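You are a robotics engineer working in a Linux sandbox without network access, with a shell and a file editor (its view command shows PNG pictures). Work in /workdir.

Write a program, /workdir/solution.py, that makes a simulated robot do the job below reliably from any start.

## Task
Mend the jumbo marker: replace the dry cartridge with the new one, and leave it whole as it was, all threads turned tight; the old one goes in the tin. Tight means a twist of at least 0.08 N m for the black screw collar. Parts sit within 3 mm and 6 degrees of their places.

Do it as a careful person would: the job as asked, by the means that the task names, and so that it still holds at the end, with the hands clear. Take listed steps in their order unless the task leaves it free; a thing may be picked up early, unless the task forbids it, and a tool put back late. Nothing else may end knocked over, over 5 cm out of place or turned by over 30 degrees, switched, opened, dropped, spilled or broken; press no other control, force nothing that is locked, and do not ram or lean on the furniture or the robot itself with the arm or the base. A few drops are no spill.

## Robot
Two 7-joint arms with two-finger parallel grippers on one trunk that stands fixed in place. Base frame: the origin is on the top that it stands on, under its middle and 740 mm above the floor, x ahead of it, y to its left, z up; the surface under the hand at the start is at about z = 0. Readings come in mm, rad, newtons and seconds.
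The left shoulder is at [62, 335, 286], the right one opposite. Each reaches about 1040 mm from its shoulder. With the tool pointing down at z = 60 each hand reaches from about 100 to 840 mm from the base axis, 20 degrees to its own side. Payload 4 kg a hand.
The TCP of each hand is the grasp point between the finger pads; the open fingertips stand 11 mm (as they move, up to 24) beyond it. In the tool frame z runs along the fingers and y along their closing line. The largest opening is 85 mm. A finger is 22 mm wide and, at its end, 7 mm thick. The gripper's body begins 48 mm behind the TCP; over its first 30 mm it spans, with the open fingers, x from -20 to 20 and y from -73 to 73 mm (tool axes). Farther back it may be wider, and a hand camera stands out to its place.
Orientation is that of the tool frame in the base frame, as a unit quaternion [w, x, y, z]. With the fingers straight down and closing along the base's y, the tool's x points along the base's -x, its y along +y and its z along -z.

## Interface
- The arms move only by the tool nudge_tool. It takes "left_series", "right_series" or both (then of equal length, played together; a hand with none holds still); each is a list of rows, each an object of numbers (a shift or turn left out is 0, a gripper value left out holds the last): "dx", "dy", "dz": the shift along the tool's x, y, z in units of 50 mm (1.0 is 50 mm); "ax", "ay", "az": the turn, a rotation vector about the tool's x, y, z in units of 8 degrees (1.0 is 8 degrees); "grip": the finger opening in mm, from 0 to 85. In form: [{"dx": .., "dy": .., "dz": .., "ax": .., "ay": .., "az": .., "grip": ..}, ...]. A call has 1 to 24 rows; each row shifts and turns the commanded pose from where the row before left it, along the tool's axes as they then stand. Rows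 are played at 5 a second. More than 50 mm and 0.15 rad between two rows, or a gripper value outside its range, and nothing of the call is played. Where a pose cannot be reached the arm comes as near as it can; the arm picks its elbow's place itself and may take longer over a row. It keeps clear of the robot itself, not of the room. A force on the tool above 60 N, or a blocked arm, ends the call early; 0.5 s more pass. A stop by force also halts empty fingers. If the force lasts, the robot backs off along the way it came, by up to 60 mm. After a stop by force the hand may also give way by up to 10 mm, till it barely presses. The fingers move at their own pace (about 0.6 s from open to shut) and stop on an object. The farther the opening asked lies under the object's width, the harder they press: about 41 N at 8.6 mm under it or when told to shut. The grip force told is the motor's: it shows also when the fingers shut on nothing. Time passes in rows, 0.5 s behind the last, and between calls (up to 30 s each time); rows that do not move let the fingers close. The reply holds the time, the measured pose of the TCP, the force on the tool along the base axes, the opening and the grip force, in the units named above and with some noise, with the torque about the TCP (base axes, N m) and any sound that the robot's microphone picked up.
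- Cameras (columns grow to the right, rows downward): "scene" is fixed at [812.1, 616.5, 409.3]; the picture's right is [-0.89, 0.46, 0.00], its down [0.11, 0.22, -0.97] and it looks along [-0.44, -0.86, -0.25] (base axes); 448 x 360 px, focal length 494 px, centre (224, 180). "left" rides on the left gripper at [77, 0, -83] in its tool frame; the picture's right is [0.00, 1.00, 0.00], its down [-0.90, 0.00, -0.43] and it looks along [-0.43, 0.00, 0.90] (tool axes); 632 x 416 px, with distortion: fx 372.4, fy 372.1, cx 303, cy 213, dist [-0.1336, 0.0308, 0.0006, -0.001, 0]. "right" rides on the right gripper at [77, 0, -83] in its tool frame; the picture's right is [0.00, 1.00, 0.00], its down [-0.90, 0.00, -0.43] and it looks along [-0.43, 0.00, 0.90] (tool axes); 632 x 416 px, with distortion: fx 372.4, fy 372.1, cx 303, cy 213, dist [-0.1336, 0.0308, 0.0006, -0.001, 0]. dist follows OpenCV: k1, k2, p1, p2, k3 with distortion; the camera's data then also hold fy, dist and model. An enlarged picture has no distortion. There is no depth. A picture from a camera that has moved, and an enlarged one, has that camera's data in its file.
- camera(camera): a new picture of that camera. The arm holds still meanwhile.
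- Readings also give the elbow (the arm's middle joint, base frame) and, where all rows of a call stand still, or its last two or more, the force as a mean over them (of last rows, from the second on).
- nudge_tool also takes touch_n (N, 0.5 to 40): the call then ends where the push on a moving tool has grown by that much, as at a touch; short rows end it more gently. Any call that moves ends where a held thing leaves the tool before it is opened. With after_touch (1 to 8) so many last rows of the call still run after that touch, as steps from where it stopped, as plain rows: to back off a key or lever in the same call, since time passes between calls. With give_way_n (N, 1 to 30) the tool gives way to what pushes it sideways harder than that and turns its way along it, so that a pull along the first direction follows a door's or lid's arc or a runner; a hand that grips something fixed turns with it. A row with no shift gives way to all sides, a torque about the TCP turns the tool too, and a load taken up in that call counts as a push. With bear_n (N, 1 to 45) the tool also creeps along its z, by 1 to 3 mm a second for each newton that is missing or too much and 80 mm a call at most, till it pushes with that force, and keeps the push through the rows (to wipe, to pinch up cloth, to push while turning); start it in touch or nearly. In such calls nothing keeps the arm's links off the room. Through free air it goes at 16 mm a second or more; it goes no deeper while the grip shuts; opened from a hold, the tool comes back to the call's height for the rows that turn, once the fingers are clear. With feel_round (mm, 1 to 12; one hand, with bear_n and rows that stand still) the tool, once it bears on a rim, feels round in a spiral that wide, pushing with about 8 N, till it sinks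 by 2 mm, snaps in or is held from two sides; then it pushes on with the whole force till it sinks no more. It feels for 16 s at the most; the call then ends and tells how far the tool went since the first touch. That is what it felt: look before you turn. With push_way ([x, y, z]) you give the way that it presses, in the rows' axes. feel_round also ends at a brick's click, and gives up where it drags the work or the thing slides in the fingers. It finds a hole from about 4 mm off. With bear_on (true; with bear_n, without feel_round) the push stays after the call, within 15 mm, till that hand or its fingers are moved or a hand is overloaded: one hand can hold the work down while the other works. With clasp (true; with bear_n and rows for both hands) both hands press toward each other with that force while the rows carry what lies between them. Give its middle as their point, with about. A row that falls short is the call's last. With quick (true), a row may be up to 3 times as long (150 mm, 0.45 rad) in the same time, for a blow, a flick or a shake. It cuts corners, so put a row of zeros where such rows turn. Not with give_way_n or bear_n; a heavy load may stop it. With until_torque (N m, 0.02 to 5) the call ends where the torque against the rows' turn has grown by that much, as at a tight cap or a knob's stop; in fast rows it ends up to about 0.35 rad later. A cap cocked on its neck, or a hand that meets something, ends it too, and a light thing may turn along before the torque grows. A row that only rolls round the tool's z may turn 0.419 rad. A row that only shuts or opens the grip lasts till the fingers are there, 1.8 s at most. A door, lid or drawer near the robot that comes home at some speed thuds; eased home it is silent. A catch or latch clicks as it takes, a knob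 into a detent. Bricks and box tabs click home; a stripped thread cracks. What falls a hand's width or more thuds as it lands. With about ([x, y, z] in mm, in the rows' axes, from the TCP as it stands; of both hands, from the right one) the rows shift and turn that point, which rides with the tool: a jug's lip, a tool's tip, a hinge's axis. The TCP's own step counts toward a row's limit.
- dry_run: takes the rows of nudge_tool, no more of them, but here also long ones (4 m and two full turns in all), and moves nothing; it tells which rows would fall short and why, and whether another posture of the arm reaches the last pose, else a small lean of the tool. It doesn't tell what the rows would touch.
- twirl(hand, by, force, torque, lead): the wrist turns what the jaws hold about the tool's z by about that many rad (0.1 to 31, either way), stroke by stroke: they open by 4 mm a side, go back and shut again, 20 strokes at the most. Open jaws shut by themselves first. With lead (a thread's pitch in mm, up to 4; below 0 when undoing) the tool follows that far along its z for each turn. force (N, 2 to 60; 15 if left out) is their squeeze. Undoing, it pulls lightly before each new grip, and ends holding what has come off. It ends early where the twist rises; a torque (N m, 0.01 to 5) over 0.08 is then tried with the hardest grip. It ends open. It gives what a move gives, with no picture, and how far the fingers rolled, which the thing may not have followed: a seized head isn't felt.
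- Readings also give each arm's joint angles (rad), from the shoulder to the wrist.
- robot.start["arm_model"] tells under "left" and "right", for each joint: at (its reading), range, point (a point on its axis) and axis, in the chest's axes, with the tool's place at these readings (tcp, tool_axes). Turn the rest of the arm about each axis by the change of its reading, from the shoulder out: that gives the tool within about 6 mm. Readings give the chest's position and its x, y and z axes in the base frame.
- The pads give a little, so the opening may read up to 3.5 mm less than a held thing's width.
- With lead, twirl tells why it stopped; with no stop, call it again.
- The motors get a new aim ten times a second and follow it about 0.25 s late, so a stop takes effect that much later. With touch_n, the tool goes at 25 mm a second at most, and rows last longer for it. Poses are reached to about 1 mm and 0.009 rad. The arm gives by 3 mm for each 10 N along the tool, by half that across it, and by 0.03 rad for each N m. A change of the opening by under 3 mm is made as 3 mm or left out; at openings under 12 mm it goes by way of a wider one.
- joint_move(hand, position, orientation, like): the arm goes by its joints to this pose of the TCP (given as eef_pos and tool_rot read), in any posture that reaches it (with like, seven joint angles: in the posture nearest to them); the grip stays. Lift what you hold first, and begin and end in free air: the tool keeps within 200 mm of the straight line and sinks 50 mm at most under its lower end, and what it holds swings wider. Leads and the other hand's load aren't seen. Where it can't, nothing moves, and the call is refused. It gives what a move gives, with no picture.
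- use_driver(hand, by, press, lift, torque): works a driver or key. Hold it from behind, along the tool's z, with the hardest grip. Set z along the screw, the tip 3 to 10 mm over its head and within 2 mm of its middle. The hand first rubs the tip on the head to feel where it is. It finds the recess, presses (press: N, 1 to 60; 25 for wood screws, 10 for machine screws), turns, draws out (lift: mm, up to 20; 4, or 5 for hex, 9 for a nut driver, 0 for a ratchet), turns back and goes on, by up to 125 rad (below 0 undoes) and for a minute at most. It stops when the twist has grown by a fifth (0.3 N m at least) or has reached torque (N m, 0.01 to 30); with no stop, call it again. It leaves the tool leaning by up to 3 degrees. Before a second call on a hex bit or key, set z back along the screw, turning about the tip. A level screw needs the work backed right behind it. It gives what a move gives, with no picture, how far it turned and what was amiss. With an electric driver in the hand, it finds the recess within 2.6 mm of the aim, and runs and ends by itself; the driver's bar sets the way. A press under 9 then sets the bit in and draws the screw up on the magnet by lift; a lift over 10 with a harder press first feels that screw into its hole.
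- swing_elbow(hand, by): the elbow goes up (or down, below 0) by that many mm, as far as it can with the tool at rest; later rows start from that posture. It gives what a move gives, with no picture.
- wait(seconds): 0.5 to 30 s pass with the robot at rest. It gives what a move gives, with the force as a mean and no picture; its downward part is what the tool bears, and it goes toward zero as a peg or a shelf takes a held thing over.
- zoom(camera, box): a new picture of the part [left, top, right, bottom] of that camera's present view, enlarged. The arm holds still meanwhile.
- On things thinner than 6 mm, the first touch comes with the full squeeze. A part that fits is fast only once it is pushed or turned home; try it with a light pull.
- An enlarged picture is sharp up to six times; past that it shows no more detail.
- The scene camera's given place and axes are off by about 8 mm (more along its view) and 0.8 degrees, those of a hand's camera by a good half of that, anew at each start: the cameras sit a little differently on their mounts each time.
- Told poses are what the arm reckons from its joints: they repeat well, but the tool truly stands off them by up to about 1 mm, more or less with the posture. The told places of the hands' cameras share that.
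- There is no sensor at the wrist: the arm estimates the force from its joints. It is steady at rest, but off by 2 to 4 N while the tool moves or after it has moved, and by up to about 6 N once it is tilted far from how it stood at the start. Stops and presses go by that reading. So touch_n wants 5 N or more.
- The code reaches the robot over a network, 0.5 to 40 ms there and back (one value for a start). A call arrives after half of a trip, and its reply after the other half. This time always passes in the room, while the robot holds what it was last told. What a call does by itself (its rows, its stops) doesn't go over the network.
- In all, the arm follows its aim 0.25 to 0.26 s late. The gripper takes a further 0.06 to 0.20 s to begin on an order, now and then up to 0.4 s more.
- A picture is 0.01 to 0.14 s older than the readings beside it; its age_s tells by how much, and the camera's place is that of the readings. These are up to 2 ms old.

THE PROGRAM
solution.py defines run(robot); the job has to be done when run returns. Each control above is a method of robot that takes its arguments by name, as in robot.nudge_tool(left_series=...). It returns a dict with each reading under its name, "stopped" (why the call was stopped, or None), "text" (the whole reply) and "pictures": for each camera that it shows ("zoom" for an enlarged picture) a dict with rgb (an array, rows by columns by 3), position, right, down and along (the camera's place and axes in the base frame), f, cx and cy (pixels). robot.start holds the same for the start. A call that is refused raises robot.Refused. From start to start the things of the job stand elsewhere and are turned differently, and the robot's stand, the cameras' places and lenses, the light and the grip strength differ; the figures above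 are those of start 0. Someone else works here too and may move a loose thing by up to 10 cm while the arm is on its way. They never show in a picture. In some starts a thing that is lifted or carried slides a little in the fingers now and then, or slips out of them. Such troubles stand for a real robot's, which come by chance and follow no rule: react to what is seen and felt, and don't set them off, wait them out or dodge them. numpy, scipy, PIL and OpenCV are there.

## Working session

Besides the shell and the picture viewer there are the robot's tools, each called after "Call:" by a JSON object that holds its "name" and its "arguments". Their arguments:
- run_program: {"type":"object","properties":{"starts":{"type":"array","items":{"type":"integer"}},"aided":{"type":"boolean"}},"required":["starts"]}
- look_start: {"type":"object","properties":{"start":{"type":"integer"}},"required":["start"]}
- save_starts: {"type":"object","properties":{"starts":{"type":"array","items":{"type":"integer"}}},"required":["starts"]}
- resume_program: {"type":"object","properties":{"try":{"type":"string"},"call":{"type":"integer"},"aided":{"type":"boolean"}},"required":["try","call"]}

Start 0 reads:
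clock: 0.0
left_eef_pos: [335.2, 170.7, 386.5]
left_tool_rot: [0.0, 0.0, 1.0, 0.0]
left_force: [0.0, 0.0, 0.0]
left_ft_torque: [0.0, 0.0, 0.0]
left_width: 85.3
left_grasp_force: 0.1
left_joint angles: [0.454, 0.01, -0.068, 1.593, 0.0, 1.538, 2.621]
left_elbow: [65.9, 332.9, 707.1]
right_eef_pos: [412.5, -203.1, 388.6]
right_tool_rot: [0.001, 0.0, 1.0, 0.0]
right_force: [0.0, 0.0, 0.0]
right_ft_torque: [0.0, 0.0, 0.0]
right_width: 85.3
right_grasp_force: 0.1
right_joint angles: [-0.213, 0.199, -0.698, 1.424, 0.127, 1.564, 2.665]
right_elbow: [136.0, -352.8, 698.9]
chest position: [-0.0, 0.1, 285.8]
chest axes: [[1.0, 0.0, 0.0], [0.0, 1.0, 0.0], [0.0, 0.0, 1.0]]
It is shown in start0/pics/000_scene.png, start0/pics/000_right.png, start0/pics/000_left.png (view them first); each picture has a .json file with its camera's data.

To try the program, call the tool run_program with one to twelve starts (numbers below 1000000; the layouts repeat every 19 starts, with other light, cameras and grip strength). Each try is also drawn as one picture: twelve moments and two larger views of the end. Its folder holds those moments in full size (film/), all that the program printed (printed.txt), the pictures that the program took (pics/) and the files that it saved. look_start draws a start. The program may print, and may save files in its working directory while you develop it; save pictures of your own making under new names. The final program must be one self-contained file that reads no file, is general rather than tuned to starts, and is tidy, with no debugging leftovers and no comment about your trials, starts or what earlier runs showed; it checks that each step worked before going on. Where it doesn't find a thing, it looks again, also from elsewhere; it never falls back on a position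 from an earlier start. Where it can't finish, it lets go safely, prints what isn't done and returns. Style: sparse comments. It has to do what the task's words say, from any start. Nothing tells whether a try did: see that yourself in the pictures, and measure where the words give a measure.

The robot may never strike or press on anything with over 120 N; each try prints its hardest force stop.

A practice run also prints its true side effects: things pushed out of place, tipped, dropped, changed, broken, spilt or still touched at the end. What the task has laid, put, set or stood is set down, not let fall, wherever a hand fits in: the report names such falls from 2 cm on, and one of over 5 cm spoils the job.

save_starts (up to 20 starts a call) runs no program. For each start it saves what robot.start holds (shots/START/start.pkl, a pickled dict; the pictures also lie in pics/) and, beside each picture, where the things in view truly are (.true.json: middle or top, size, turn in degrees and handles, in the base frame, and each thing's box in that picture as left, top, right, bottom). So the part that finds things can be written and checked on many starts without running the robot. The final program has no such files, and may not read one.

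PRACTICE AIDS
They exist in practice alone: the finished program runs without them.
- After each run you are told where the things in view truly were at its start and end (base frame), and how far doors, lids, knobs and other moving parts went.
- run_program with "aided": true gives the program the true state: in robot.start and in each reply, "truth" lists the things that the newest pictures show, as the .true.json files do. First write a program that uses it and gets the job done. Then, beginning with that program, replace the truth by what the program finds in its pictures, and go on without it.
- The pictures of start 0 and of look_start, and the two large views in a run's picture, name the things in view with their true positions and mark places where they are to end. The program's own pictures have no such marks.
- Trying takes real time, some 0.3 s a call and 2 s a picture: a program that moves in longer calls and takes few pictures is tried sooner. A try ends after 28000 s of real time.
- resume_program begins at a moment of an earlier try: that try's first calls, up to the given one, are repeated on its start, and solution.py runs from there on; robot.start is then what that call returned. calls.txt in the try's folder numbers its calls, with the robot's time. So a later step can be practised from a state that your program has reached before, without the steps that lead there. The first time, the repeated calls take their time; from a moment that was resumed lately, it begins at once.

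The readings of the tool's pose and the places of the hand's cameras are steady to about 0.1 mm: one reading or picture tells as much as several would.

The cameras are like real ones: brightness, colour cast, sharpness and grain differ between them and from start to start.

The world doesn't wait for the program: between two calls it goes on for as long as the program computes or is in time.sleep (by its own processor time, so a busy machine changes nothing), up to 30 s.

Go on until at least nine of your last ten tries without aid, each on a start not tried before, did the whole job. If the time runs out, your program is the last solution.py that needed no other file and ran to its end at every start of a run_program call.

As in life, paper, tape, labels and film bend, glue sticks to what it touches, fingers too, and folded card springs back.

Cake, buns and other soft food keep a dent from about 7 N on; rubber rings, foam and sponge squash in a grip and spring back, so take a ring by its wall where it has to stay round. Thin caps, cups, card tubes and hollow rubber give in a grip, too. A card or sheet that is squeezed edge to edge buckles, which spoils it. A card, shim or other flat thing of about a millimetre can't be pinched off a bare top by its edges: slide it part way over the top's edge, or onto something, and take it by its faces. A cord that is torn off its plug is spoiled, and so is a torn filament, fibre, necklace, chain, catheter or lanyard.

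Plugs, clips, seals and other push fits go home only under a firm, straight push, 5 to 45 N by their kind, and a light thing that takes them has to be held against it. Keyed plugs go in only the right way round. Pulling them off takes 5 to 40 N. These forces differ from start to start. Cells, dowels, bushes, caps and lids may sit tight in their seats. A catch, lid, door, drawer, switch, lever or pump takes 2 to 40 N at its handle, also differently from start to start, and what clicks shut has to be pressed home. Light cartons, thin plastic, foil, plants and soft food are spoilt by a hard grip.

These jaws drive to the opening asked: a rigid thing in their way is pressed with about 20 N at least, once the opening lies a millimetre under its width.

```bash
cd /workdir; ls -laR . | head -50; cat start0/pics/*.json; nproc; free -g; python3 -c "import cv2,numpy,scipy;print(cv2.__version__,numpy.__version__,scipy.__version__)"
```

```text
.:
total 16
drwxr-xr-x  4 agent agent 4096 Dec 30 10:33 .
drwxr-xr-x 22 root  root  4096 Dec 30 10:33 ..
drwxr-xr-x  2 agent agent 4096 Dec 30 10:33 pics
drwxr-xr-x  3 agent agent 4096 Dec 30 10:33 start0

./pics:
total 8
drwxr-xr-x 2 agent agent 4096 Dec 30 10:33 .
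drwxr-xr-x 4 agent agent 4096 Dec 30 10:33 ..

./start0:
total 12
drwxr-xr-x 3 agent agent 4096 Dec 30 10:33 .
drwxr-xr-x 4 agent agent 4096 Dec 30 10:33 ..
drwxr-xr-x 2 agent agent 4096 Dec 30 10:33 pics

./start0/pics:
total 928
drwxr-xr-x 2 agent agent   4096 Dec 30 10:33 .
drwxr-xr-x 3 agent agent   4096 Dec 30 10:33 ..
-rw-r--r-- 1 agent agent    265 Jan  1  1970 000_left.json
-rw-r--r-- 1 agent agent 378327 Jan  1  1970 000_left.png
-rw-r--r-- 1 agent agent    271 Jan  1  1970 000_right.json
-rw-r--r-- 1 agent agent 292938 Jan  1  1970 000_right.png
-rw-r--r-- 1 agent agent    192 Jan  1  1970 000_scene.json
-rw-r--r-- 1 agent agent 253481 Jan  1  1970 000_scene.png
{"position": [258.1, 170.1, 470.7], "right": [0.0007, 1.0, -0.0], "down": [0.9029, -0.0006, 0.43], "along": [0.43, -0.0003, -0.9029], "f": 372.4, "cx": 303.0, "cy": 213.0, "fy": 372.1, "dist": [-0.1336, 0.0308, 0.0006, -0.001, 0], "model": "radial", "age_s": 0.014}{"position": [336.5, -202.7, 471.3], "right": [0.0003, 1.0, 0.0009], "down": [0.9025, -0.0006, 0.4308], "along": [0.4308, 0.0006, -0.9025], "f": 372.4, "cx": 303.0, "cy": 213.0, "fy": 372.1, "dist": [-0.1336, 0.0308, 0.0006, -0.001, 0], "model": "radial", "age_s": 0.026}{"position": [812.1, 616.5, 409.3], "right": [-0.889, 0.4578, 0.0], "down": [0.1145, 0.2223, -0.9682], "along": [-0.4433, -0.8608, -0.25], "f": 494.4, "cx": 224.0, "cy": 180.0, "age_s": 0.122}2
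               total        used        free      shared  buff/cache   available
Mem:               3           0           3           0           0           3
Swap:              0           0           0
4.12.0 2.3.5 1.16.1
```

View /workdir/start0/pics/000_scene.png

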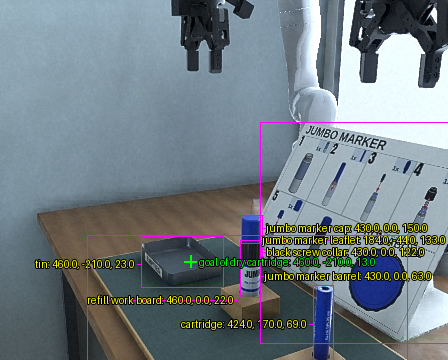

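View /workdir/start0/pics/000_right.png

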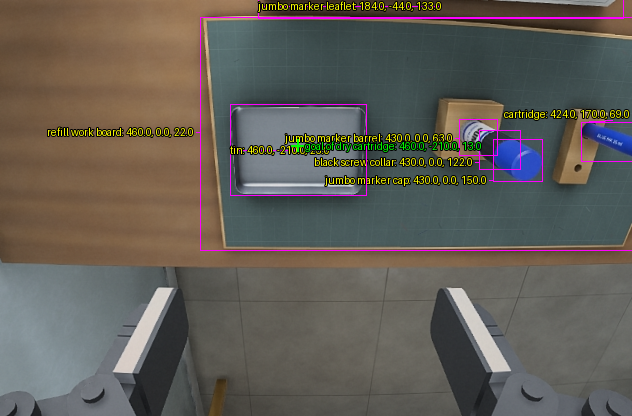

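View /workdir/start0/pics/000_left.png

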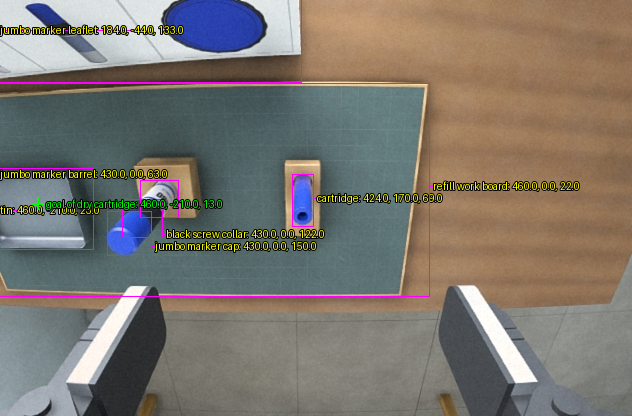

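```bash
cd /workdir; cat > solution.py <<'EOF'
import numpy as np
def run(robot):
    s = robot.start
    print({k:v for k,v in s.items() if k not in ('pictures',)})
    r = robot.zoom(camera='scene', box=[260,120,448,340])
    print(r['text'])
    r = robot.zoom(camera='scene', box=[290,120,400,220])
    r = robot.zoom(camera='scene', box=[350,130,448,250])
    r = robot.zoom(camera='scene', box=[210,200,300,320])
    r = robot.zoom(camera='right', box=[420,80,632,200])
    r = robot.zoom(camera='left', box=[250,140,360,250])
    print({k:(v if k!='rgb' else v.shape) for k,v in r['pictures']['zoom'].items()})
EOF
```

```text
(no output)
```

Call:
{"name": "run_program", "arguments": {"starts": [0], "aided": true}}

```text
start 0: the program ran to its end; ended at 0 s after 6 calls; force stops 0; side effects: none; picture: runs/001_start0/film.png
truly, at the start (base frame, mm): cartridge middle [424.0, 170.0, 69.0], turned 90.0 degrees; black screw collar middle [430.0, 0.0, 122.0], turned 90.0 degrees; jumbo marker cap middle [430.0, 0.0, 150.0], turned 90.0 degrees; tin top [460.0, -210.0, 13.0], turned 90.0 degrees; tin middle [460.0, -210.0, 23.0], turned 90.0 degrees; jumbo marker barrel middle [430.0, 0.0, 63.0], turned 90.0 degrees; jumbo marker leaflet middle [184.0, -44.0, 133.0], turned 92.0 degrees; refill work board middle [460.0, 0.0, 22.0], turned 90.0 degrees
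truly, at the end (base frame, mm): cartridge middle [424.0, 170.0, 69.0], turned 90.0 degrees; black screw collar middle [430.0, 0.0, 122.0], turned 90.0 degrees; jumbo marker cap middle [430.0, 0.0, 150.0], turned 90.0 degrees; tin top [460.0, -210.0, 13.0], turned 90.0 degrees; tin middle [460.0, -210.0, 23.0], turned 90.0 degrees; jumbo marker barrel middle [430.0, 0.0, 63.0], turned 90.0 degrees; jumbo marker leaflet middle [184.0, -44.0, 133.0], turned 92.0 degrees; refill work board middle [460.0, 0.0, 22.0], turned 90.0 degrees
210.0, 13.0], 'size': [154.0, 104.0], 'yaw': 90.0}, {'name': 'tin', 'centre': [460.0, -210.0, 23.0], 'size': [160.0, 110.0, 28.0], 'yaw': 90.0, 'tilt': 0, 'foot_top_z': [9.0, 37.0]}, {'name': 'jumbo marker barrel', 'centre': [430.0, 0.0, 63.0], 'size': [30.0, 30.0, 100.0], 'yaw': 90.0, 'tilt': 0, 'foot_top_z': [13.0, 113.0]}, {'name': 'jumbo marker leaflet', 'centre': [184.0, -44.0, 133.0], 'size': [420.0, 193.0, 265.0], 'yaw': 92.0, 'tilt': 0, 'foot_top_z': [0.0, 265.0]}, {'name': 'refill work board', 'centre': [460.0, 0.0, 22.0], 'size': [640.0, 310.0, 43.0], 'yaw': 90.0, 'tilt': 0, 'foot_top_z': [0.0, 43.0]}], 'arm_model': {'left': {'at': [0.45309, 0.01065, -0.06789, 1.59366, 0.00052, 1.53711, 2.62114], 'range': [[-3.05433, 3.05433], [-2.19911, 2.19911], [-3.05433, 3.05433], [0.03491, 2.53073], [-3.05433, 3.05433], [-2.04204, 2.04204], [-3.05433, 3.05433]], 'point': [[60.0, 330.0, -128.3], [62.4, 334.8, 0.0], [67.2, 339.6, 210.4], [66.0, 333.1, 420.8], [243.5, 223.9, 413.8], [335.3, 171.0, 410.2], [335.2, 170.8, 242.8]], 'axis': [[0.0, 0.0, -1.0], [0.4377, 0.8991, 0.0], [0.0096, -0.0047, 0.9999], [0.4977, 0.8674, -0.0007], [0.8669, -0.4974, -0.0335], [0.4977, 0.8673, -0.0002], [0.0001, -0.0003, -1.0]], 'slides': [False, False, False, False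, False, False, False], 'tcp': [335.2, 170.8, 100.7], 'tool_axes': [[-1.0, 0.0006, -0.0001], [0.0006, 1.0, -0.0003], [0.0001, -0.0003, -1.0]]}, 'right': {'at': [-0.21293, 0.19879, -0.69831, 1.42384, 0.12741, 1.56364, 2.66547], 'range': [[-3.05433, 3.05433], [-2.19911, 2.19911], [-3.05433, 3.05433], [0.03491, 2.53073], [-3.05433, 3.05433], [-2.04204, 2.04204], [-3.05433, 3.05433]], 'point': [[60.0, -330.0, -128.3], [58.9, -335.3, 0.0], [98.1, -350.3, 206.3], [135.9, -353.4, 413.3], [318.2, -252.2, 412.9], [412.2, -203.5, 412.2], [412.3, -203.3, 244.8]], 'axis': [[0.0, 0.0, 1.0], [0.2113, 0.9774, 0.0], [-0.1931, 0.0417, -0.9803], [-0.4542, 0.8818, 0.127], [-0.8886, -0.4586, 0.0061], [-0.4586, 0.8887, 0.0], [-0.001, -0.0005, 1.0]], 'slides': [False, False, False, False, False, False, False], 'tcp': [412.5, -203.2, 102.7], 'tool_axes': [[-1.0, -0.0002, -0.001], [-0.0002, 1.0, 0.0005], [0.001, 0.0005, -1.0]]}}}
1.64 times; it has an f, cx and cy of its own
{'position': array([258.1, 170.1, 470.7]), 'right': array([ 8.e-04,  1.e+00, -3.e-04]), 'down': array([ 9.029e-01, -6.000e-04,  4.301e-01]), 'along': array([ 4.301e-01, -7.000e-04, -9.029e-01]), 'f': 1393.0, 'cx': 308.2, 'cy': 275.8, 'age_s': 0.031, 'rgb': (415, 632, 3)}
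```

Call:
{"name": "save_starts", "arguments": {"starts": [0,1,2,3,4,5,6,7,8,9,10,11,12,13,14,15,16,17,18]}}

```text
shots/0: start.pkl, pics/000_scene.true.json, pics/000_right.true.json, pics/000_left.true.json
shots/1: start.pkl, pics/000_scene.true.json, pics/000_right.true.json, pics/000_left.true.json
shots/2: start.pkl, pics/000_scene.true.json, pics/000_right.true.json, pics/000_left.true.json
shots/3: start.pkl, pics/000_scene.true.json, pics/000_right.true.json, pics/000_left.true.json
shots/4: start.pkl, pics/000_scene.true.json, pics/000_right.true.json, pics/000_left.true.json
shots/5: start.pkl, pics/000_scene.true.json, pics/000_right.true.json, pics/000_left.true.json
shots/6: start.pkl, pics/000_scene.true.json, pics/000_right.true.json, pics/000_left.true.json
shots/7: start.pkl, pics/000_scene.true.json, pics/000_right.true.json, pics/000_left.true.json
shots/8: start.pkl, pics/000_scene.true.json, pics/000_right.true.json, pics/000_left.true.json
shots/9: start.pkl, pics/000_scene.true.json, pics/000_right.true.json, pics/000_left.true.json
shots/10: start.pkl, pics/000_scene.true.json, pics/000_right.true.json, pics/000_left.true.json
shots/11: start.pkl, pics/000_scene.true.json, pics/000_right.true.json, pics/000_left.true.json
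shots/12: start.pkl, pics/000_scene.true.json, pics/000_right.true.json, pics/000_left.true.json
shots/13: start.pkl, pics/000_scene.true.json, pics/000_right.true.json, pics/000_left.true.json
shots/14: start.pkl, pics/000_scene.true.json, pics/000_right.true.json, pics/000_left.true.json
shots/15: start.pkl, pics/000_scene.true.json, pics/000_right.true.json, pics/000_left.true.json
shots/16: start.pkl, pics/000_scene.true.json, pics/000_right.true.json, pics/000_left.true.json
shots/17: start.pkl, pics/000_scene.true.json, pics/000_right.true.json, pics/000_left.true.json
shots/18: start.pkl, pics/000_scene.true.json, pics/000_right.true.json, pics/000_left.true.json
```

```bash
cd /workdir; ls -R runs/001_start0; cat runs/001_start0/printed.txt | head -c 3500; echo; cat shots/0/pics/000_right.true.json; ls -R shots/0
```

```text
runs/001_start0:
calls.txt
film
film.png
pics
printed.txt
solution.py

runs/001_start0/film:
00_0s.png
01_0s.png
02_0s.png
03_0s.png
04_0s.png
05_0s.png
06_0s.png
07_0s.png
08_0s.png
09_0s.png
10_0s.png
11_0s.png

runs/001_start0/pics:
000_left.json
000_left.png
000_right.json
000_right.png
000_scene.json
000_scene.png
001_zoom.json
001_zoom.png
002_zoom.json
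002_zoom.png
003_zoom.json
003_zoom.png
004_zoom.json
004_zoom.png
005_zoom.json
005_zoom.png
006_zoom.json
006_zoom.png
{'stopped': None, 'text': 'clock: 0.0\nleft_eef_pos: [335.2, 170.7, 386.5]\nleft_tool_rot: [0.0, 0.0, 1.0, 0.0]\nleft_force: [0.0, 0.0, 0.0]\nleft_ft_torque: [0.0, 0.0, 0.0]\nleft_width: 85.3\nleft_grasp_force: 0.1\nleft_joint angles: [0.454, 0.01, -0.068, 1.593, 0.0, 1.538, 2.621]\nleft_elbow: [65.9, 332.9, 707.1]\nright_eef_pos: [412.5, -203.1, 388.6]\nright_tool_rot: [0.001, 0.0, 1.0, 0.0]\nright_force: [0.0, 0.0, 0.0]\nright_ft_torque: [0.0, 0.0, 0.0]\nright_width: 85.3\nright_grasp_force: 0.1\nright_joint angles: [-0.213, 0.199, -0.698, 1.424, 0.127, 1.564, 2.665]\nright_elbow: [136.0, -352.8, 698.9]\nchest position: [-0.0, 0.1, 285.8]\nchest axes: [[1.0, 0.0, 0.0], [0.0, 1.0, 0.0], [0.0, 0.0, 1.0]]', 'clock': 0.0, 'left_eef_pos': [335.2, 170.7, 386.5], 'left_tool_rot': [0.0, 0.0, 1.0, 0.0], 'left_force': [0.0, 0.0, 0.0], 'left_ft_torque': [0.0, 0.0, 0.0], 'left_width': 85.3, 'left_grasp_force': 0.1, 'left_joint angles': [0.454, 0.01, -0.068, 1.593, 0.0, 1.538, 2.621], 'left_elbow': [65.9, 332.9, 707.1], 'right_eef_pos': [412.5, -203.1, 388.6], 'right_tool_rot': [0.001, 0.0, 1.0, 0.0], 'right_force': [0.0, 0.0, 0.0], 'right_ft_torque': [0.0, 0.0, 0.0], 'right_width': 85.3, 'right_grasp_force': 0.1, 'right_joint angles': [-0.213, 0.199, -0.698, 1.424, 0.127, 1.564, 2.665], 'right_elbow': [136.0, -352.8, 698.9], 'chest position': [-0.0, 0.1, 285.8], 'chest axes': [[1.0, 0.0, 0.0], [0.0, 1.0, 0.0], [0.0, 0.0, 1.0]], 'truth': [{'name': 'cartridge', 'centre': [424.0, 170.0, 69.0], 'size': [20.0, 20.0, 112.0], 'yaw': 90.0, 'tilt': 0, 'foot_top_z': [13.0, 125.0]}, {'name': 'black screw collar', 'centre': [430.0, 0.0, 122.0], 'size': [33.0, 33.0, 41.0], 'yaw':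 90.0, 'tilt': 0, 'foot_top_z': [101.0, 142.0]}, {'name': 'jumbo marker cap', 'centre': [430.0, 0.0, 150.0], 'size': [31.0, 31.0, 36.0], 'yaw': 90.0, 'tilt': 0, 'foot_top_z': [132.0, 168.0]}, {'name': 'tin', 'top': [460.0, -210.0, 13.0], 'size': [154.0, 104.0], 'yaw': 90.0}, {'name': 'tin', 'centre': [460.0, -210.0, 23.0], 'size': [160.0, 110.0, 28.0], 'yaw': 90.0, 'tilt': 0, 'foot_top_z': [9.0, 37.0]}, {'name': 'jumbo marker barrel', 'centre': [430.0, 0.0, 63.0], 'size': [30.0, 30.0, 100.0], 'yaw': 90.0, 'tilt': 0, 'foot_top_z': [13.0, 113.0]}, {'name': 'jumbo marker leaflet', 'centre': [184.0, -44.0, 133.0], 'size': [420.0, 193.0, 265.0], 'yaw': 92.0, 'tilt': 0, 'foot_top_z': [0.0, 265.0]}, {'name': 'refill work board', 'centre': [460.0, 0.0, 22.0], 'size': [640.0, 310.0, 43.0], 'yaw': 90.0, 'tilt': 0, 'foot_top_z': [0.0, 43.0]}], 'arm_model': {'left': {'at': [0.45309, 0.01065, -0.06789, 1.59366, 0.00052, 1.53711, 2.62114], 'range': [[-3.05433, 3.05433], [-2.19911, 2.19911], [-3.05433, 3.05433], [0.03491, 2.53073], [-3.05433, 3.05433], [-2.04204, 2.04204], [-3.05433, 3.05433]], 'point': [[60.0, 330.0, -128.3], [62.4, 334.8, 0.0], [67.2, 339.6, 210.4], [66.0, 333.1, 420.8], [243.5, 223.9, 413.8], [335.3, 171.0, 410.2], [335.2, 170.8, 242.8]], 'axis': [[0.0, 0.0, -1.0], [0.4377, 0.8991, 0.0], [0.0096, -0.0047, 0.9999], [0.4977, 0.8674, -0.0007], [0.8669, -0.4974, -0.0335], [0.4977, 0.8673, -0.0002], [0.0001, -0.0003, -1.0]], 'slides': [False, False, False, False, False, False, False], 'tcp': [335.2, 170.8, 100.7], 'tool_axes': [[-1.0, 0.0006, -0.0001], [0.0006, 1.0, -0.0003], [0.0001, -0.0003, -1.0]]}, 'right': {'at': [-0.21293, 0.19879, -0.69831, 1.42384, 0.12741, 1.56364, 2.66547], 'range': [[-3.05433, 3.05433], [-2.19911, 2.19911], [-3.05433, 3.05433], [0.03491, 2.53073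], [-3.05433
{"time_s": 0.0, "things": [{"name": "cartridge", "centre": [424.0, 170.0, 69.0], "size": [20.0, 20.0, 112.0], "yaw": 90.0, "tilt": 0, "foot_top_z": [13.0, 125.0], "box": [581, 122, 643, 161]}, {"name": "black screw collar", "centre": [430.0, 0.0, 122.0], "size": [33.0, 33.0, 41.0], "yaw": 90.0, "tilt": 0, "foot_top_z": [101.0, 142.0], "box": [479, 130, 520, 169]}, {"name": "jumbo marker cap", "centre": [430.0, 0.0, 150.0], "size": [31.0, 31.0, 36.0], "yaw": 90.0, "tilt": 0, "foot_top_z": [132.0, 168.0], "box": [493, 139, 542, 181]}, {"name": "tin", "top": [460.0, -210.0, 13.0], "size": [154.0, 104.0], "yaw": 90.0}, {"name": "tin", "centre": [460.0, -210.0, 23.0], "size": [160.0, 110.0, 28.0], "yaw": 90.0, "tilt": 0, "foot_top_z": [9.0, 37.0], "box": [230, 104, 366, 195]}, {"name": "jumbo marker barrel", "centre": [430.0, 0.0, 63.0], "size": [30.0, 30.0, 100.0], "yaw": 90.0, "tilt": 0, "foot_top_z": [13.0, 113.0], "box": [459, 119, 497, 155]}, {"name": "jumbo marker leaflet", "centre": [184.0, -44.0, 133.0], "size": [420.0, 193.0, 265.0], "yaw": 92.0, "tilt": 0, "foot_top_z": [0.0, 265.0], "box": [258, -24, 623, 18]}, {"name": "refill work board", "centre": [460.0, 0.0, 22.0], "size": [640.0, 310.0, 43.0], "yaw": 90.0, "tilt": 0, "foot_top_z": [0.0, 43.0], "box": [200, 17, 643, 250]}]}shots/0:
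pics
start.pkl

shots/0/pics:
000_left.json
000_left.png
000_left.true.json
000_right.json
000_right.png
000_right.true.json
000_scene.json
000_scene.png
000_scene.true.json
```

View /workdir/runs/001_start0/pics/001_zoom.png

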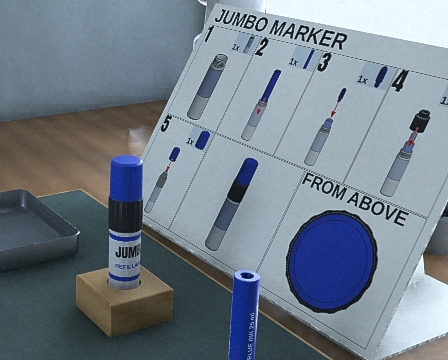

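View /workdir/runs/001_start0/pics/004_zoom.png

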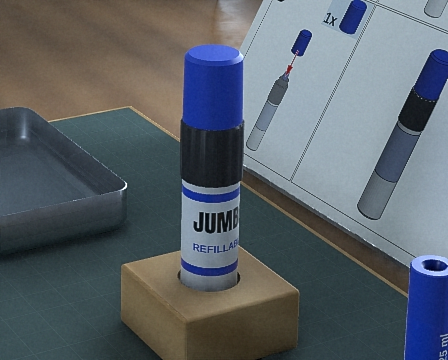

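View /workdir/runs/001_start0/pics/005_zoom.png

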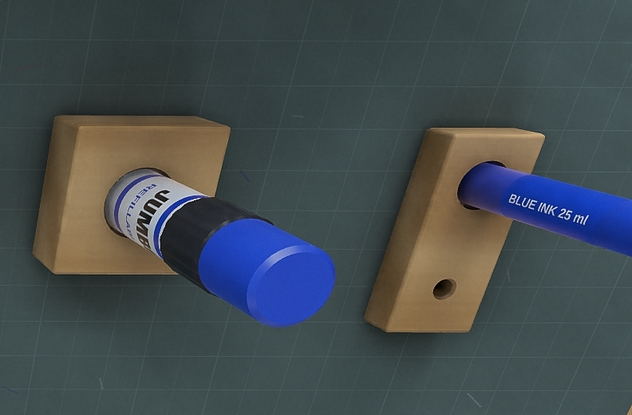

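View /workdir/runs/001_start0/film.png

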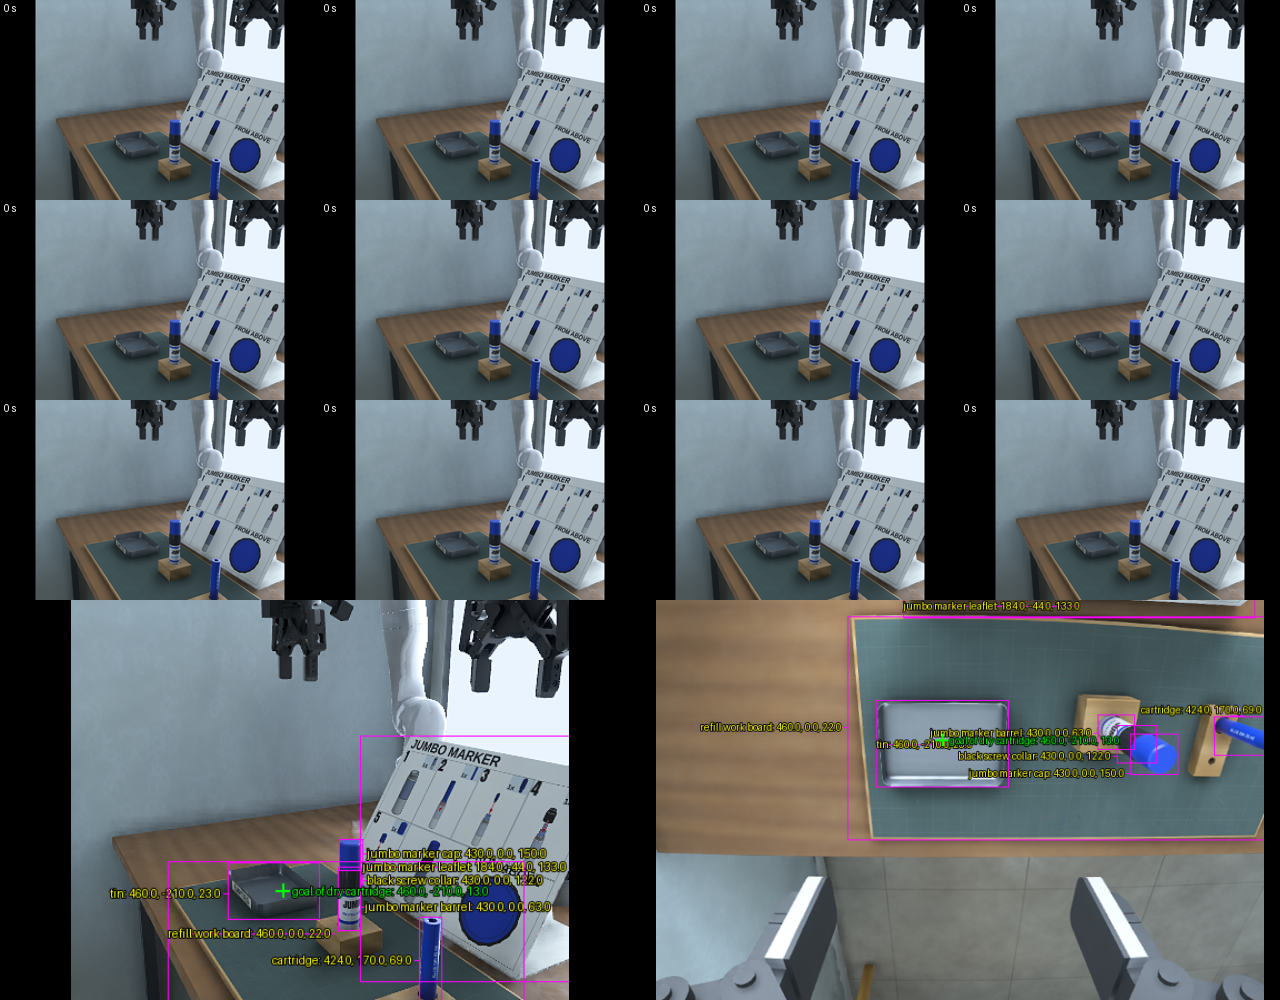

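```bash
cd /workdir; cat > summ.py <<'EOF'
import json,pickle,glob,sys
for s in map(int,sys.argv[1:]):
    d=pickle.load(open(f'shots/{s}/start.pkl','rb'))
    th={}
    for f in glob.glob(f'shots/{s}/pics/*.true.json'):
        for t in json.load(open(f))['things']:
            if 'centre' in t: th[t['name']]=t
    print(s,d['left_eef_pos'],d['right_eef_pos'],d['chest position'],d['pictures']['scene']['position'])
    for k in sorted(th): print('   ',k,th[k]['centre'],th[k]['size'],th[k]['yaw'],th[k]['foot_top_z'])
EOF
python3 summ.py 0 1 2 3 4 5 6
```

```text
0 [335.2, 170.7, 386.5] [412.5, -203.1, 388.6] [-0.0, 0.1, 285.8] [812.1 616.5 409.3]
    black screw collar [430.0, 0.0, 122.0] [33.0, 33.0, 41.0] 90.0 [101.0, 142.0]
    cartridge [424.0, 170.0, 69.0] [20.0, 20.0, 112.0] 90.0 [13.0, 125.0]
    jumbo marker barrel [430.0, 0.0, 63.0] [30.0, 30.0, 100.0] 90.0 [13.0, 113.0]
    jumbo marker cap [430.0, 0.0, 150.0] [31.0, 31.0, 36.0] 90.0 [132.0, 168.0]
    jumbo marker leaflet [184.0, -44.0, 133.0] [420.0, 193.0, 265.0] 92.0 [0.0, 265.0]
    refill work board [460.0, 0.0, 22.0] [640.0, 310.0, 43.0] 90.0 [0.0, 43.0]
    tin [460.0, -210.0, 23.0] [160.0, 110.0, 28.0] 90.0 [9.0, 37.0]
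1 [352.6, 131.7, 397.1] [328.3, -183.4, 374.3] [0.1, -0.1, 286.0] [951.9 581.3 357.1]
    black screw collar [430.0, 0.0, 122.0] [33.0, 33.0, 41.0] 90.0 [101.0, 142.0]
    cartridge [424.0, 170.0, 69.0] [20.0, 20.0, 112.0] 90.0 [13.0, 125.0]
    jumbo marker barrel [430.0, 0.0, 63.0] [30.0, 30.0, 100.0] 90.0 [13.0, 113.0]
    jumbo marker cap [430.0, 0.0, 150.0] [31.0, 31.0, 36.0] 90.0 [132.0, 168.0]
    jumbo marker leaflet [184.0, 8.0, 133.0] [420.0, 193.0, 265.0] 92.0 [0.0, 265.0]
    refill work board [460.0, 0.0, 22.0] [640.0, 310.0, 43.0] 90.0 [0.0, 43.0]
    tin [460.0, -210.0, 23.0] [160.0, 110.0, 28.0] 90.0 [9.0, 37.0]
2 [435.9, 145.7, 325.7] [479.6, -255.7, 335.4] [-0.1, -0.1, 285.8] [1026.1  506.7  393.5]
    black screw collar [480.0, 0.0, 122.0] [33.0, 33.0, 41.0] 90.0 [101.0, 142.0]
    cartridge [474.0, 170.0, 69.0] [20.0, 20.0, 112.0] 90.0 [13.0, 125.0]
    jumbo marker barrel [480.0, 0.0, 63.0] [30.0, 30.0, 100.0] 90.0 [13.0, 113.0]
    jumbo marker cap [480.0, 0.0, 150.0] [31.0, 31.0, 36.0] 90.0 [132.0, 168.0]
    jumbo marker leaflet [231.0, -30.0, 133.0] [420.0, 193.0, 265.0] 88.0 [0.0, 265.0]
    refill work board [510.0, 0.0, 22.0] [640.0, 310.0, 43.0] 90.0 [0.0, 43.0]
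    tin [510.0, -210.0, 23.0] [160.0, 110.0, 28.0] 90.0 [9.0, 37.0]
3 [437.8, 140.6, 330.3] [346.5, -146.2, 395.3] [-0.1, 0.1, 285.8] [940.4 567.7 352.3]
    black screw collar [430.0, 0.0, 122.0] [33.0, 33.0, 41.0] 90.0 [101.0, 142.0]
    cartridge [424.0, 170.0, 69.0] [20.0, 20.0, 112.0] 90.0 [13.0, 125.0]
    jumbo marker barrel [430.0, 0.0, 63.0] [30.0, 30.0, 100.0] 90.0 [13.0, 113.0]
    jumbo marker cap [430.0, 0.0, 150.0] [31.0, 31.0, 36.0] 90.0 [132.0, 168.0]
    jumbo marker leaflet [178.0, -26.0, 133.0] [420.0, 193.0, 265.0] 93.0 [0.0, 265.0]
    refill work board [460.0, 0.0, 22.0] [640.0, 310.0, 43.0] 90.0 [0.0, 43.0]
    tin [460.0, -210.0, 23.0] [160.0, 110.0, 28.0] 90.0 [9.0, 37.0]
4 [345.2, 149.3, 391.1] [355.6, -121.7, 402.1] [0.1, 0.2, 285.7] [845.5 561.7 492.5]
    black screw collar [430.0, 0.0, 122.0] [33.0, 33.0, 41.0] 90.0 [101.0, 142.0]
    cartridge [424.0, 170.0, 69.0] [20.0, 20.0, 112.0] 90.0 [13.0, 125.0]
    jumbo marker barrel [430.0, 0.0, 63.0] [30.0, 30.0, 100.0] 90.0 [13.0, 113.0]
    jumbo marker cap [430.0, 0.0, 150.0] [31.0, 31.0, 36.0] 90.0 [132.0, 168.0]
    jumbo marker leaflet [175.0, -43.0, 133.0] [420.0, 193.0, 265.0] 87.0 [0.0, 265.0]
    refill work board [460.0, 0.0, 22.0] [640.0, 310.0, 43.0] 90.0 [0.0, 43.0]
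    tin [460.0, -210.0, 23.0] [160.0, 110.0, 28.0] 90.0 [9.0, 37.0]
5 [413.5, 201.6, 359.0] [441.0, -128.4, 317.7] [-0.2, 0.1, 285.8] [1056.5 -508.2  455.6]
    black screw collar [430.0, 50.0, 122.0] [33.0, 33.0, 41.0] 90.0 [101.0, 142.0]
    cartridge [424.0, 220.0, 69.0] [20.0, 20.0, 112.0] 90.0 [13.0, 125.0]
    jumbo marker barrel [430.0, 50.0, 63.0] [30.0, 30.0, 100.0] 90.0 [13.0, 113.0]
    jumbo marker cap [430.0, 50.0, 150.0] [31.0, 31.0, 36.0] 90.0 [132.0, 168.0]
    jumbo marker leaflet [183.0, 52.0, 133.0] [420.0, 193.0, 265.0] 92.0 [0.0, 265.0]
    refill work board [460.0, 50.0, 22.0] [640.0, 310.0, 43.0] 90.0 [0.0, 43.0]
    tin [460.0, -160.0, 23.0] [160.0, 110.0, 28.0] 90.0 [9.0, 37.0]
6 [336.6, 167.6, 421.6] [431.6, -159.6, 351.8] [0.0, 0.1, 285.7] [903.1 572.9 490.8]
    black screw collar [430.0, 50.0, 122.0] [33.0, 33.0, 41.0] 90.0 [101.0, 142.0]
    cartridge [424.0, 220.0, 69.0] [20.0, 20.0, 112.0] 90.0 [13.0, 125.0]
    jumbo marker barrel [430.0, 50.0, 63.0] [30.0, 30.0, 100.0] 90.0 [13.0, 113.0]
    jumbo marker cap [430.0, 50.0, 150.0] [31.0, 31.0, 36.0] 90.0 [132.0, 168.0]
    jumbo marker leaflet [180.0, 9.0, 133.0] [420.0, 193.0, 265.0] 87.0 [0.0, 265.0]
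    refill work board [460.0, 50.0, 22.0] [640.0, 310.0, 43.0] 90.0 [0.0, 43.0]
    tin [460.0, -160.0, 23.0] [160.0, 110.0, 28.0] 90.0 [9.0, 37.0]
```

```bash
cd /workdir; python3 summ.py 7 8 9 10 11 12 13 14 15 16 17 18 | grep -v -e collar -e "marker cap" ; python3 - <<'EOF'
import pickle,cv2,numpy as np
ims=[]
for s in range(19):
    d=pickle.load(open(f'shots/{s}/start.pkl','rb'))
    ims.append([d['pictures'][k]['rgb'] for k in ('scene','left','right')])
    print(s,[i.shape for i in ims[-1]], d['left_tool_rot'],d['right_tool_rot'], d['pictures']['left']['f'],d['pictures']['right']['f'],d['pictures']['right'].get('dist'))
import os
os.makedirs('v',exist_ok=True)
t=[cv2.resize(i[2],(395,260)) for i in ims]+[np.zeros((260,395,3),np.uint8)]
cv2.imwrite('v/rights.png',np.vstack([np.hstack(t[i:i+4]) for i in range(0,20,4)])[...,::-1])
t=[cv2.resize(i[0],(324,260)) for i in ims]+[np.zeros((260,324,3),np.uint8)]
cv2.imwrite('v/scenes.png',np.vstack([np.hstack(t[i:i+5]) for i in range(0,20,5)])[...,::-1])
EOF
```

```text
7 [435.5, 147.4, 323.1] [351.3, -135.0, 394.8] [0.1, 0.1, 286.0] [731.9 643.1 487.2]
    cartridge [474.0, 170.0, 69.0] [20.0, 20.0, 112.0] 90.0 [13.0, 125.0]
    jumbo marker barrel [480.0, 0.0, 63.0] [30.0, 30.0, 100.0] 90.0 [13.0, 113.0]
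    jumbo marker leaflet [229.0, -17.0, 133.0] [420.0, 193.0, 265.0] 88.0 [0.0, 265.0]
    refill work board [510.0, 0.0, 22.0] [640.0, 310.0, 43.0] 90.0 [0.0, 43.0]
    tin [510.0, -210.0, 23.0] [160.0, 110.0, 28.0] 90.0 [9.0, 37.0]
8 [349.2, 139.4, 420.8] [415.5, -196.7, 380.1] [-0.2, 0.1, 286.0] [794.7 626.8 401.2]
    cartridge [424.0, 170.0, 69.0] [20.0, 20.0, 112.0] 90.0 [13.0, 125.0]
    jumbo marker barrel [430.0, 0.0, 63.0] [30.0, 30.0, 100.0] 90.0 [13.0, 113.0]
    jumbo marker leaflet [174.0, -28.0, 133.0] [420.0, 193.0, 265.0] 88.0 [0.0, 265.0]
    refill work board [460.0, 0.0, 22.0] [640.0, 310.0, 43.0] 90.0 [0.0, 43.0]
    tin [460.0, -210.0, 23.0] [160.0, 110.0, 28.0] 90.0 [9.0, 37.0]
9 [410.2, 207.9, 358.8] [351.6, -133.7, 396.1] [0.0, -0.1, 285.8] [1032.   528.7  363.4]
    cartridge [424.0, 170.0, 69.0] [20.0, 20.0, 112.0] 90.0 [13.0, 125.0]
    jumbo marker barrel [430.0, 0.0, 63.0] [30.0, 30.0, 100.0] 90.0 [13.0, 113.0]
    jumbo marker leaflet [172.0, 25.0, 133.0] [420.0, 193.0, 265.0] 92.0 [0.0, 265.0]
    refill work board [460.0, 0.0, 22.0] [640.0, 310.0, 43.0] 90.0 [0.0, 43.0]
    tin [460.0, -210.0, 23.0] [160.0, 110.0, 28.0] 90.0 [9.0, 37.0]
10 [428.7, 166.3, 354.8] [330.1, -180.6, 419.7] [0.1, -0.1, 285.6] [963.6 525.3 438.1]
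    cartridge [424.0, 170.0, 69.0] [20.0, 20.0, 112.0] 90.0 [13.0, 125.0]
    jumbo marker barrel [430.0, 0.0, 63.0] [30.0, 30.0, 100.0] 90.0 [13.0, 113.0]
    jumbo marker leaflet [185.0, -15.0, 133.0] [420.0, 193.0, 265.0] 89.0 [0.0, 265.0]
    refill work board [460.0, 0.0, 22.0] [640.0, 310.0, 43.0] 90.0 [0.0, 43.0]
    tin [460.0, -210.0, 23.0] [160.0, 110.0, 28.0] 90.0 [9.0, 37.0]
11 [338.6, 163.2, 411.7] [443.4, -121.6, 322.3] [0.1, -0.0, 285.9] [832.5 665.4 411.2]
    cartridge [424.0, 220.0, 69.0] [20.0, 20.0, 112.0] 90.0 [13.0, 125.0]
    jumbo marker barrel [430.0, 50.0, 63.0] [30.0, 30.0, 100.0] 90.0 [13.0, 113.0]
    jumbo marker leaflet [179.0, -51.0, 133.0] [420.0, 193.0, 265.0] 94.0 [0.0, 265.0]
    refill work board [460.0, 50.0, 22.0] [640.0, 310.0, 43.0] 90.0 [0.0, 43.0]
    tin [460.0, -160.0, 23.0] [160.0, 110.0, 28.0] 90.0 [9.0, 37.0]
12 [361.4, 106.1, 401.6] [480.9, -252.8, 324.1] [-0.0, 0.1, 285.9] [950.8 954.6 477.3]
    cartridge [424.0, 120.0, 69.0] [20.0, 20.0, 112.0] 90.0 [13.0, 125.0]
    jumbo marker barrel [430.0, -50.0, 63.0] [30.0, 30.0, 100.0] 90.0 [13.0, 113.0]
    jumbo marker leaflet [181.0, 7.0, 133.0] [420.0, 193.0, 265.0] 93.0 [0.0, 265.0]
    refill work board [460.0, -50.0, 22.0] [640.0, 310.0, 43.0] 90.0 [0.0, 43.0]
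    tin [460.0, -260.0, 23.0] [160.0, 110.0, 28.0] 90.0 [9.0, 37.0]
13 [355.4, 123.6, 367.0] [350.4, -136.8, 405.4] [-0.1, 0.0, 285.7] [ 806.4 1018.8  409.2]
    cartridge [424.0, 170.0, 69.0] [20.0, 20.0, 112.0] 90.0 [13.0, 125.0]
    jumbo marker barrel [430.0, 0.0, 63.0] [30.0, 30.0, 100.0] 90.0 [13.0, 113.0]
    jumbo marker leaflet [189.0, -6.0, 133.0] [420.0, 193.0, 265.0] 90.0 [0.0, 265.0]
    refill work board [460.0, 0.0, 22.0] [640.0, 310.0, 43.0] 90.0 [0.0, 43.0]
    tin [460.0, -210.0, 23.0] [160.0, 110.0, 28.0] 90.0 [9.0, 37.0]
14 [430.0, 162.3, 355.0] [344.9, -149.9, 386.9] [-0.0, 0.0, 285.7] [974.5 515.3 496.9]
    cartridge [424.0, 170.0, 69.0] [20.0, 20.0, 112.0] 90.0 [13.0, 125.0]
    jumbo marker barrel [430.0, 0.0, 63.0] [30.0, 30.0, 100.0] 90.0 [13.0, 113.0]
    jumbo marker leaflet [179.0, 12.0, 133.0] [420.0, 193.0, 265.0] 90.0 [0.0, 265.0]
    refill work board [460.0, 0.0, 22.0] [640.0, 310.0, 43.0] 90.0 [0.0, 43.0]
    tin [460.0, -210.0, 23.0] [160.0, 110.0, 28.0] 90.0 [9.0, 37.0]
15 [435.2, 148.4, 360.9] [483.1, -248.8, 330.9] [0.0, -0.0, 285.9] [912.9 607.1 390.1]
    cartridge [424.0, 170.0, 69.0] [20.0, 20.0, 112.0] 90.0 [13.0, 125.0]
    jumbo marker barrel [430.0, 0.0, 63.0] [30.0, 30.0, 100.0] 90.0 [13.0, 113.0]
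    jumbo marker leaflet [177.0, 16.0, 133.0] [420.0, 193.0, 265.0] 93.0 [0.0, 265.0]
    refill work board [460.0, 0.0, 22.0] [640.0, 310.0, 43.0] 90.0 [0.0, 43.0]
    tin [460.0, -210.0, 23.0] [160.0, 110.0, 28.0] 90.0 [9.0, 37.0]
16 [435.7, 144.9, 335.0] [337.2, -166.8, 422.0] [0.2, 0.2, 285.8] [1230.6  765.2  454.5]
    cartridge [424.0, 170.0, 69.0] [20.0, 20.0, 112.0] 90.0 [13.0, 125.0]
    jumbo marker barrel [430.0, 0.0, 63.0] [30.0, 30.0, 100.0] 90.0 [13.0, 113.0]
    jumbo marker leaflet [175.0, -2.0, 133.0] [420.0, 193.0, 265.0] 88.0 [0.0, 265.0]
    refill work board [460.0, 0.0, 22.0] [640.0, 310.0, 43.0] 90.0 [0.0, 43.0]
    tin [460.0, -210.0, 23.0] [160.0, 110.0, 28.0] 90.0 [9.0, 37.0]
17 [339.3, 161.8, 408.1] [498.9, -335.6, 244.1] [0.1, -0.0, 285.8] [1246.6  -67.1  453.3]
    cartridge [491.0, 174.0, 69.0] [20.0, 20.0, 112.0] 45.0 [13.0, 125.0]
    jumbo marker barrel [375.0, 49.0, 63.0] [30.0, 30.0, 100.0] 45.0 [13.0, 113.0]
    jumbo marker leaflet [273.0, 299.0, 133.0] [420.0, 193.0, 265.0] 43.0 [0.0, 265.0]
    refill work board [396.0, 28.0, 22.0] [640.0, 310.0, 43.0] 45.0 [0.0, 43.0]
    tin [247.0, -120.0, 23.0] [160.0, 110.0, 28.0] 45.0 [9.0, 37.0]
18 [362.3, 102.2, 418.3] [382.2, -255.4, 351.4] [-0.0, -0.1, 285.8] [946.7 548.6 441. ]
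    cartridge [424.0, 120.0, 69.0] [20.0, 20.0, 112.0] 90.0 [13.0, 125.0]
    jumbo marker barrel [430.0, -50.0, 63.0] [30.0, 30.0, 100.0] 90.0 [13.0, 113.0]
    jumbo marker leaflet [180.0, 2.0, 133.0] [420.0, 193.0, 265.0] 92.0 [0.0, 265.0]
    refill work board [460.0, -50.0, 22.0] [640.0, 310.0, 43.0] 90.0 [0.0, 43.0]
    tin [460.0, -260.0, 23.0] [160.0, 110.0, 28.0] 90.0 [9.0, 37.0]
0 [(360, 448, 3), (416, 632, 3), (416, 632, 3)] [0.0, 0.0, 1.0, 0.0] [0.001, 0.0, 1.0, 0.0] 372.4 372.4 [-0.1336  0.0308  0.0006 -0.001   0.    ]
1 [(360, 448, 3), (416, 632, 3), (416, 632, 3)] [0.0, 0.0, 1.0, 0.0] [0.0, 0.0, 1.0, 0.0] 372.4 372.4 [-0.1336  0.0308  0.0006 -0.001   0.    ]
2 [(360, 448, 3), (416, 632, 3), (416, 632, 3)] [0.0, 0.0, 1.0, 0.0] [0.001, 0.0, 1.0, 0.0] 372.4 372.4 [-0.1336  0.0308  0.0006 -0.001   0.    ]
3 [(360, 448, 3), (416, 632, 3), (416, 632, 3)] [0.001, 0.0, 1.0, 0.0] [0.0, 0.0, 1.0, -0.001] 372.4 372.4 [-0.1336  0.0308  0.0006 -0.001   0.    ]
4 [(360, 448, 3), (416, 632, 3), (416, 632, 3)] [0.0, 0.0, 1.0, 0.0] [0.0, 0.0, 1.0, 0.0] 372.4 372.4 [-0.1336  0.0308  0.0006 -0.001   0.    ]
5 [(360, 448, 3), (416, 632, 3), (416, 632, 3)] [0.0, 0.0, 1.0, 0.0] [0.0, 0.0, 1.0, 0.0] 372.4 372.4 [-0.1336  0.0308  0.0006 -0.001   0.    ]
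6 [(360, 448, 3), (416, 632, 3), (416, 632, 3)] [0.0, 0.0, 1.0, 0.0] [0.001, 0.0, 1.0, 0.0] 372.4 372.4 [-0.1336  0.0308  0.0006 -0.001   0.    ]
7 [(360, 448, 3), (416, 632, 3), (416, 632, 3)] [0.0, 0.0, 1.0, 0.0] [0.0, 0.0, 1.0, 0.0] 372.4 372.4 [-0.1336  0.0308  0.0006 -0.001   0.    ]
8 [(360, 448, 3), (416, 632, 3), (416, 632, 3)] [0.0, 0.0, 1.0, 0.0] [0.0, 0.0, 1.0, 0.0] 372.4 372.4 [-0.1336  0.0308  0.0006 -0.001   0.    ]
9 [(360, 448, 3), (416, 632, 3), (416, 632, 3)] [0.0, 0.0, 1.0, 0.0] [-0.001, 0.001, 1.0, 0.0] 372.4 372.4 [-0.1336  0.0308  0.0006 -0.001   0.    ]
10 [(360, 448, 3), (416, 632, 3), (416, 632, 3)] [0.0, 0.001, 1.0, 0.0] [0.0, 0.0, 1.0, 0.001] 372.4 372.4 [-0.1336  0.0308  0.0006 -0.001   0.    ]
11 [(360, 448, 3), (416, 632, 3), (416, 632, 3)] [0.002, 0.0, 1.0, -0.001] [0.0, 0.0, 1.0, 0.0] 372.4 372.4 [-0.1336  0.0308  0.0006 -0.001   0.    ]
12 [(360, 448, 3), (416, 632, 3), (416, 632, 3)] [0.001, 0.001, 1.0, 0.0] [0.0, 0.0, 1.0, 0.0] 372.4 372.4 [-0.1336  0.0308  0.0006 -0.001   0.    ]
13 [(360, 448, 3), (416, 632, 3), (416, 632, 3)] [0.0, 0.0, 1.0, 0.0] [0.001, 0.0, 1.0, 0.0] 372.4 372.4 [-0.1336  0.0308  0.0006 -0.001   0.    ]
14 [(360, 448, 3), (416, 632, 3), (416, 632, 3)] [0.001, 0.001, 1.0, 0.0] [0.0, 0.0, 1.0, 0.0] 372.4 372.4 [-0.1336  0.0308  0.0006 -0.001   0.    ]
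15 [(360, 448, 3), (416, 632, 3), (416, 632, 3)] [0.001, 0.0, 1.0, 0.0] [0.0, 0.0, 1.0, 0.0] 372.4 372.4 [-0.1336  0.0308  0.0006 -0.001   0.    ]
16 [(360, 448, 3), (416, 632, 3), (416, 632, 3)] [-0.001, 0.0, 1.0, 0.0] [0.0, 0.0, 1.0, 0.0] 372.4 372.4 [-0.1336  0.0308  0.0006 -0.001   0.    ]
17 [(360, 448, 3), (416, 632, 3), (416, 632, 3)] [0.001, 0.0, 1.0, -0.001] [0.0, 0.0, 1.0, 0.0] 372.4 372.4 [-0.1336  0.0308  0.0006 -0.001   0.    ]
18 [(360, 448, 3), (416, 632, 3), (416, 632, 3)] [0.0, 0.0, 1.0, 0.0] [0.0, -0.001, 1.0, 0.0] 372.4 372.4 [-0.1336  0.0308  0.0006 -0.001   0.    ]
```

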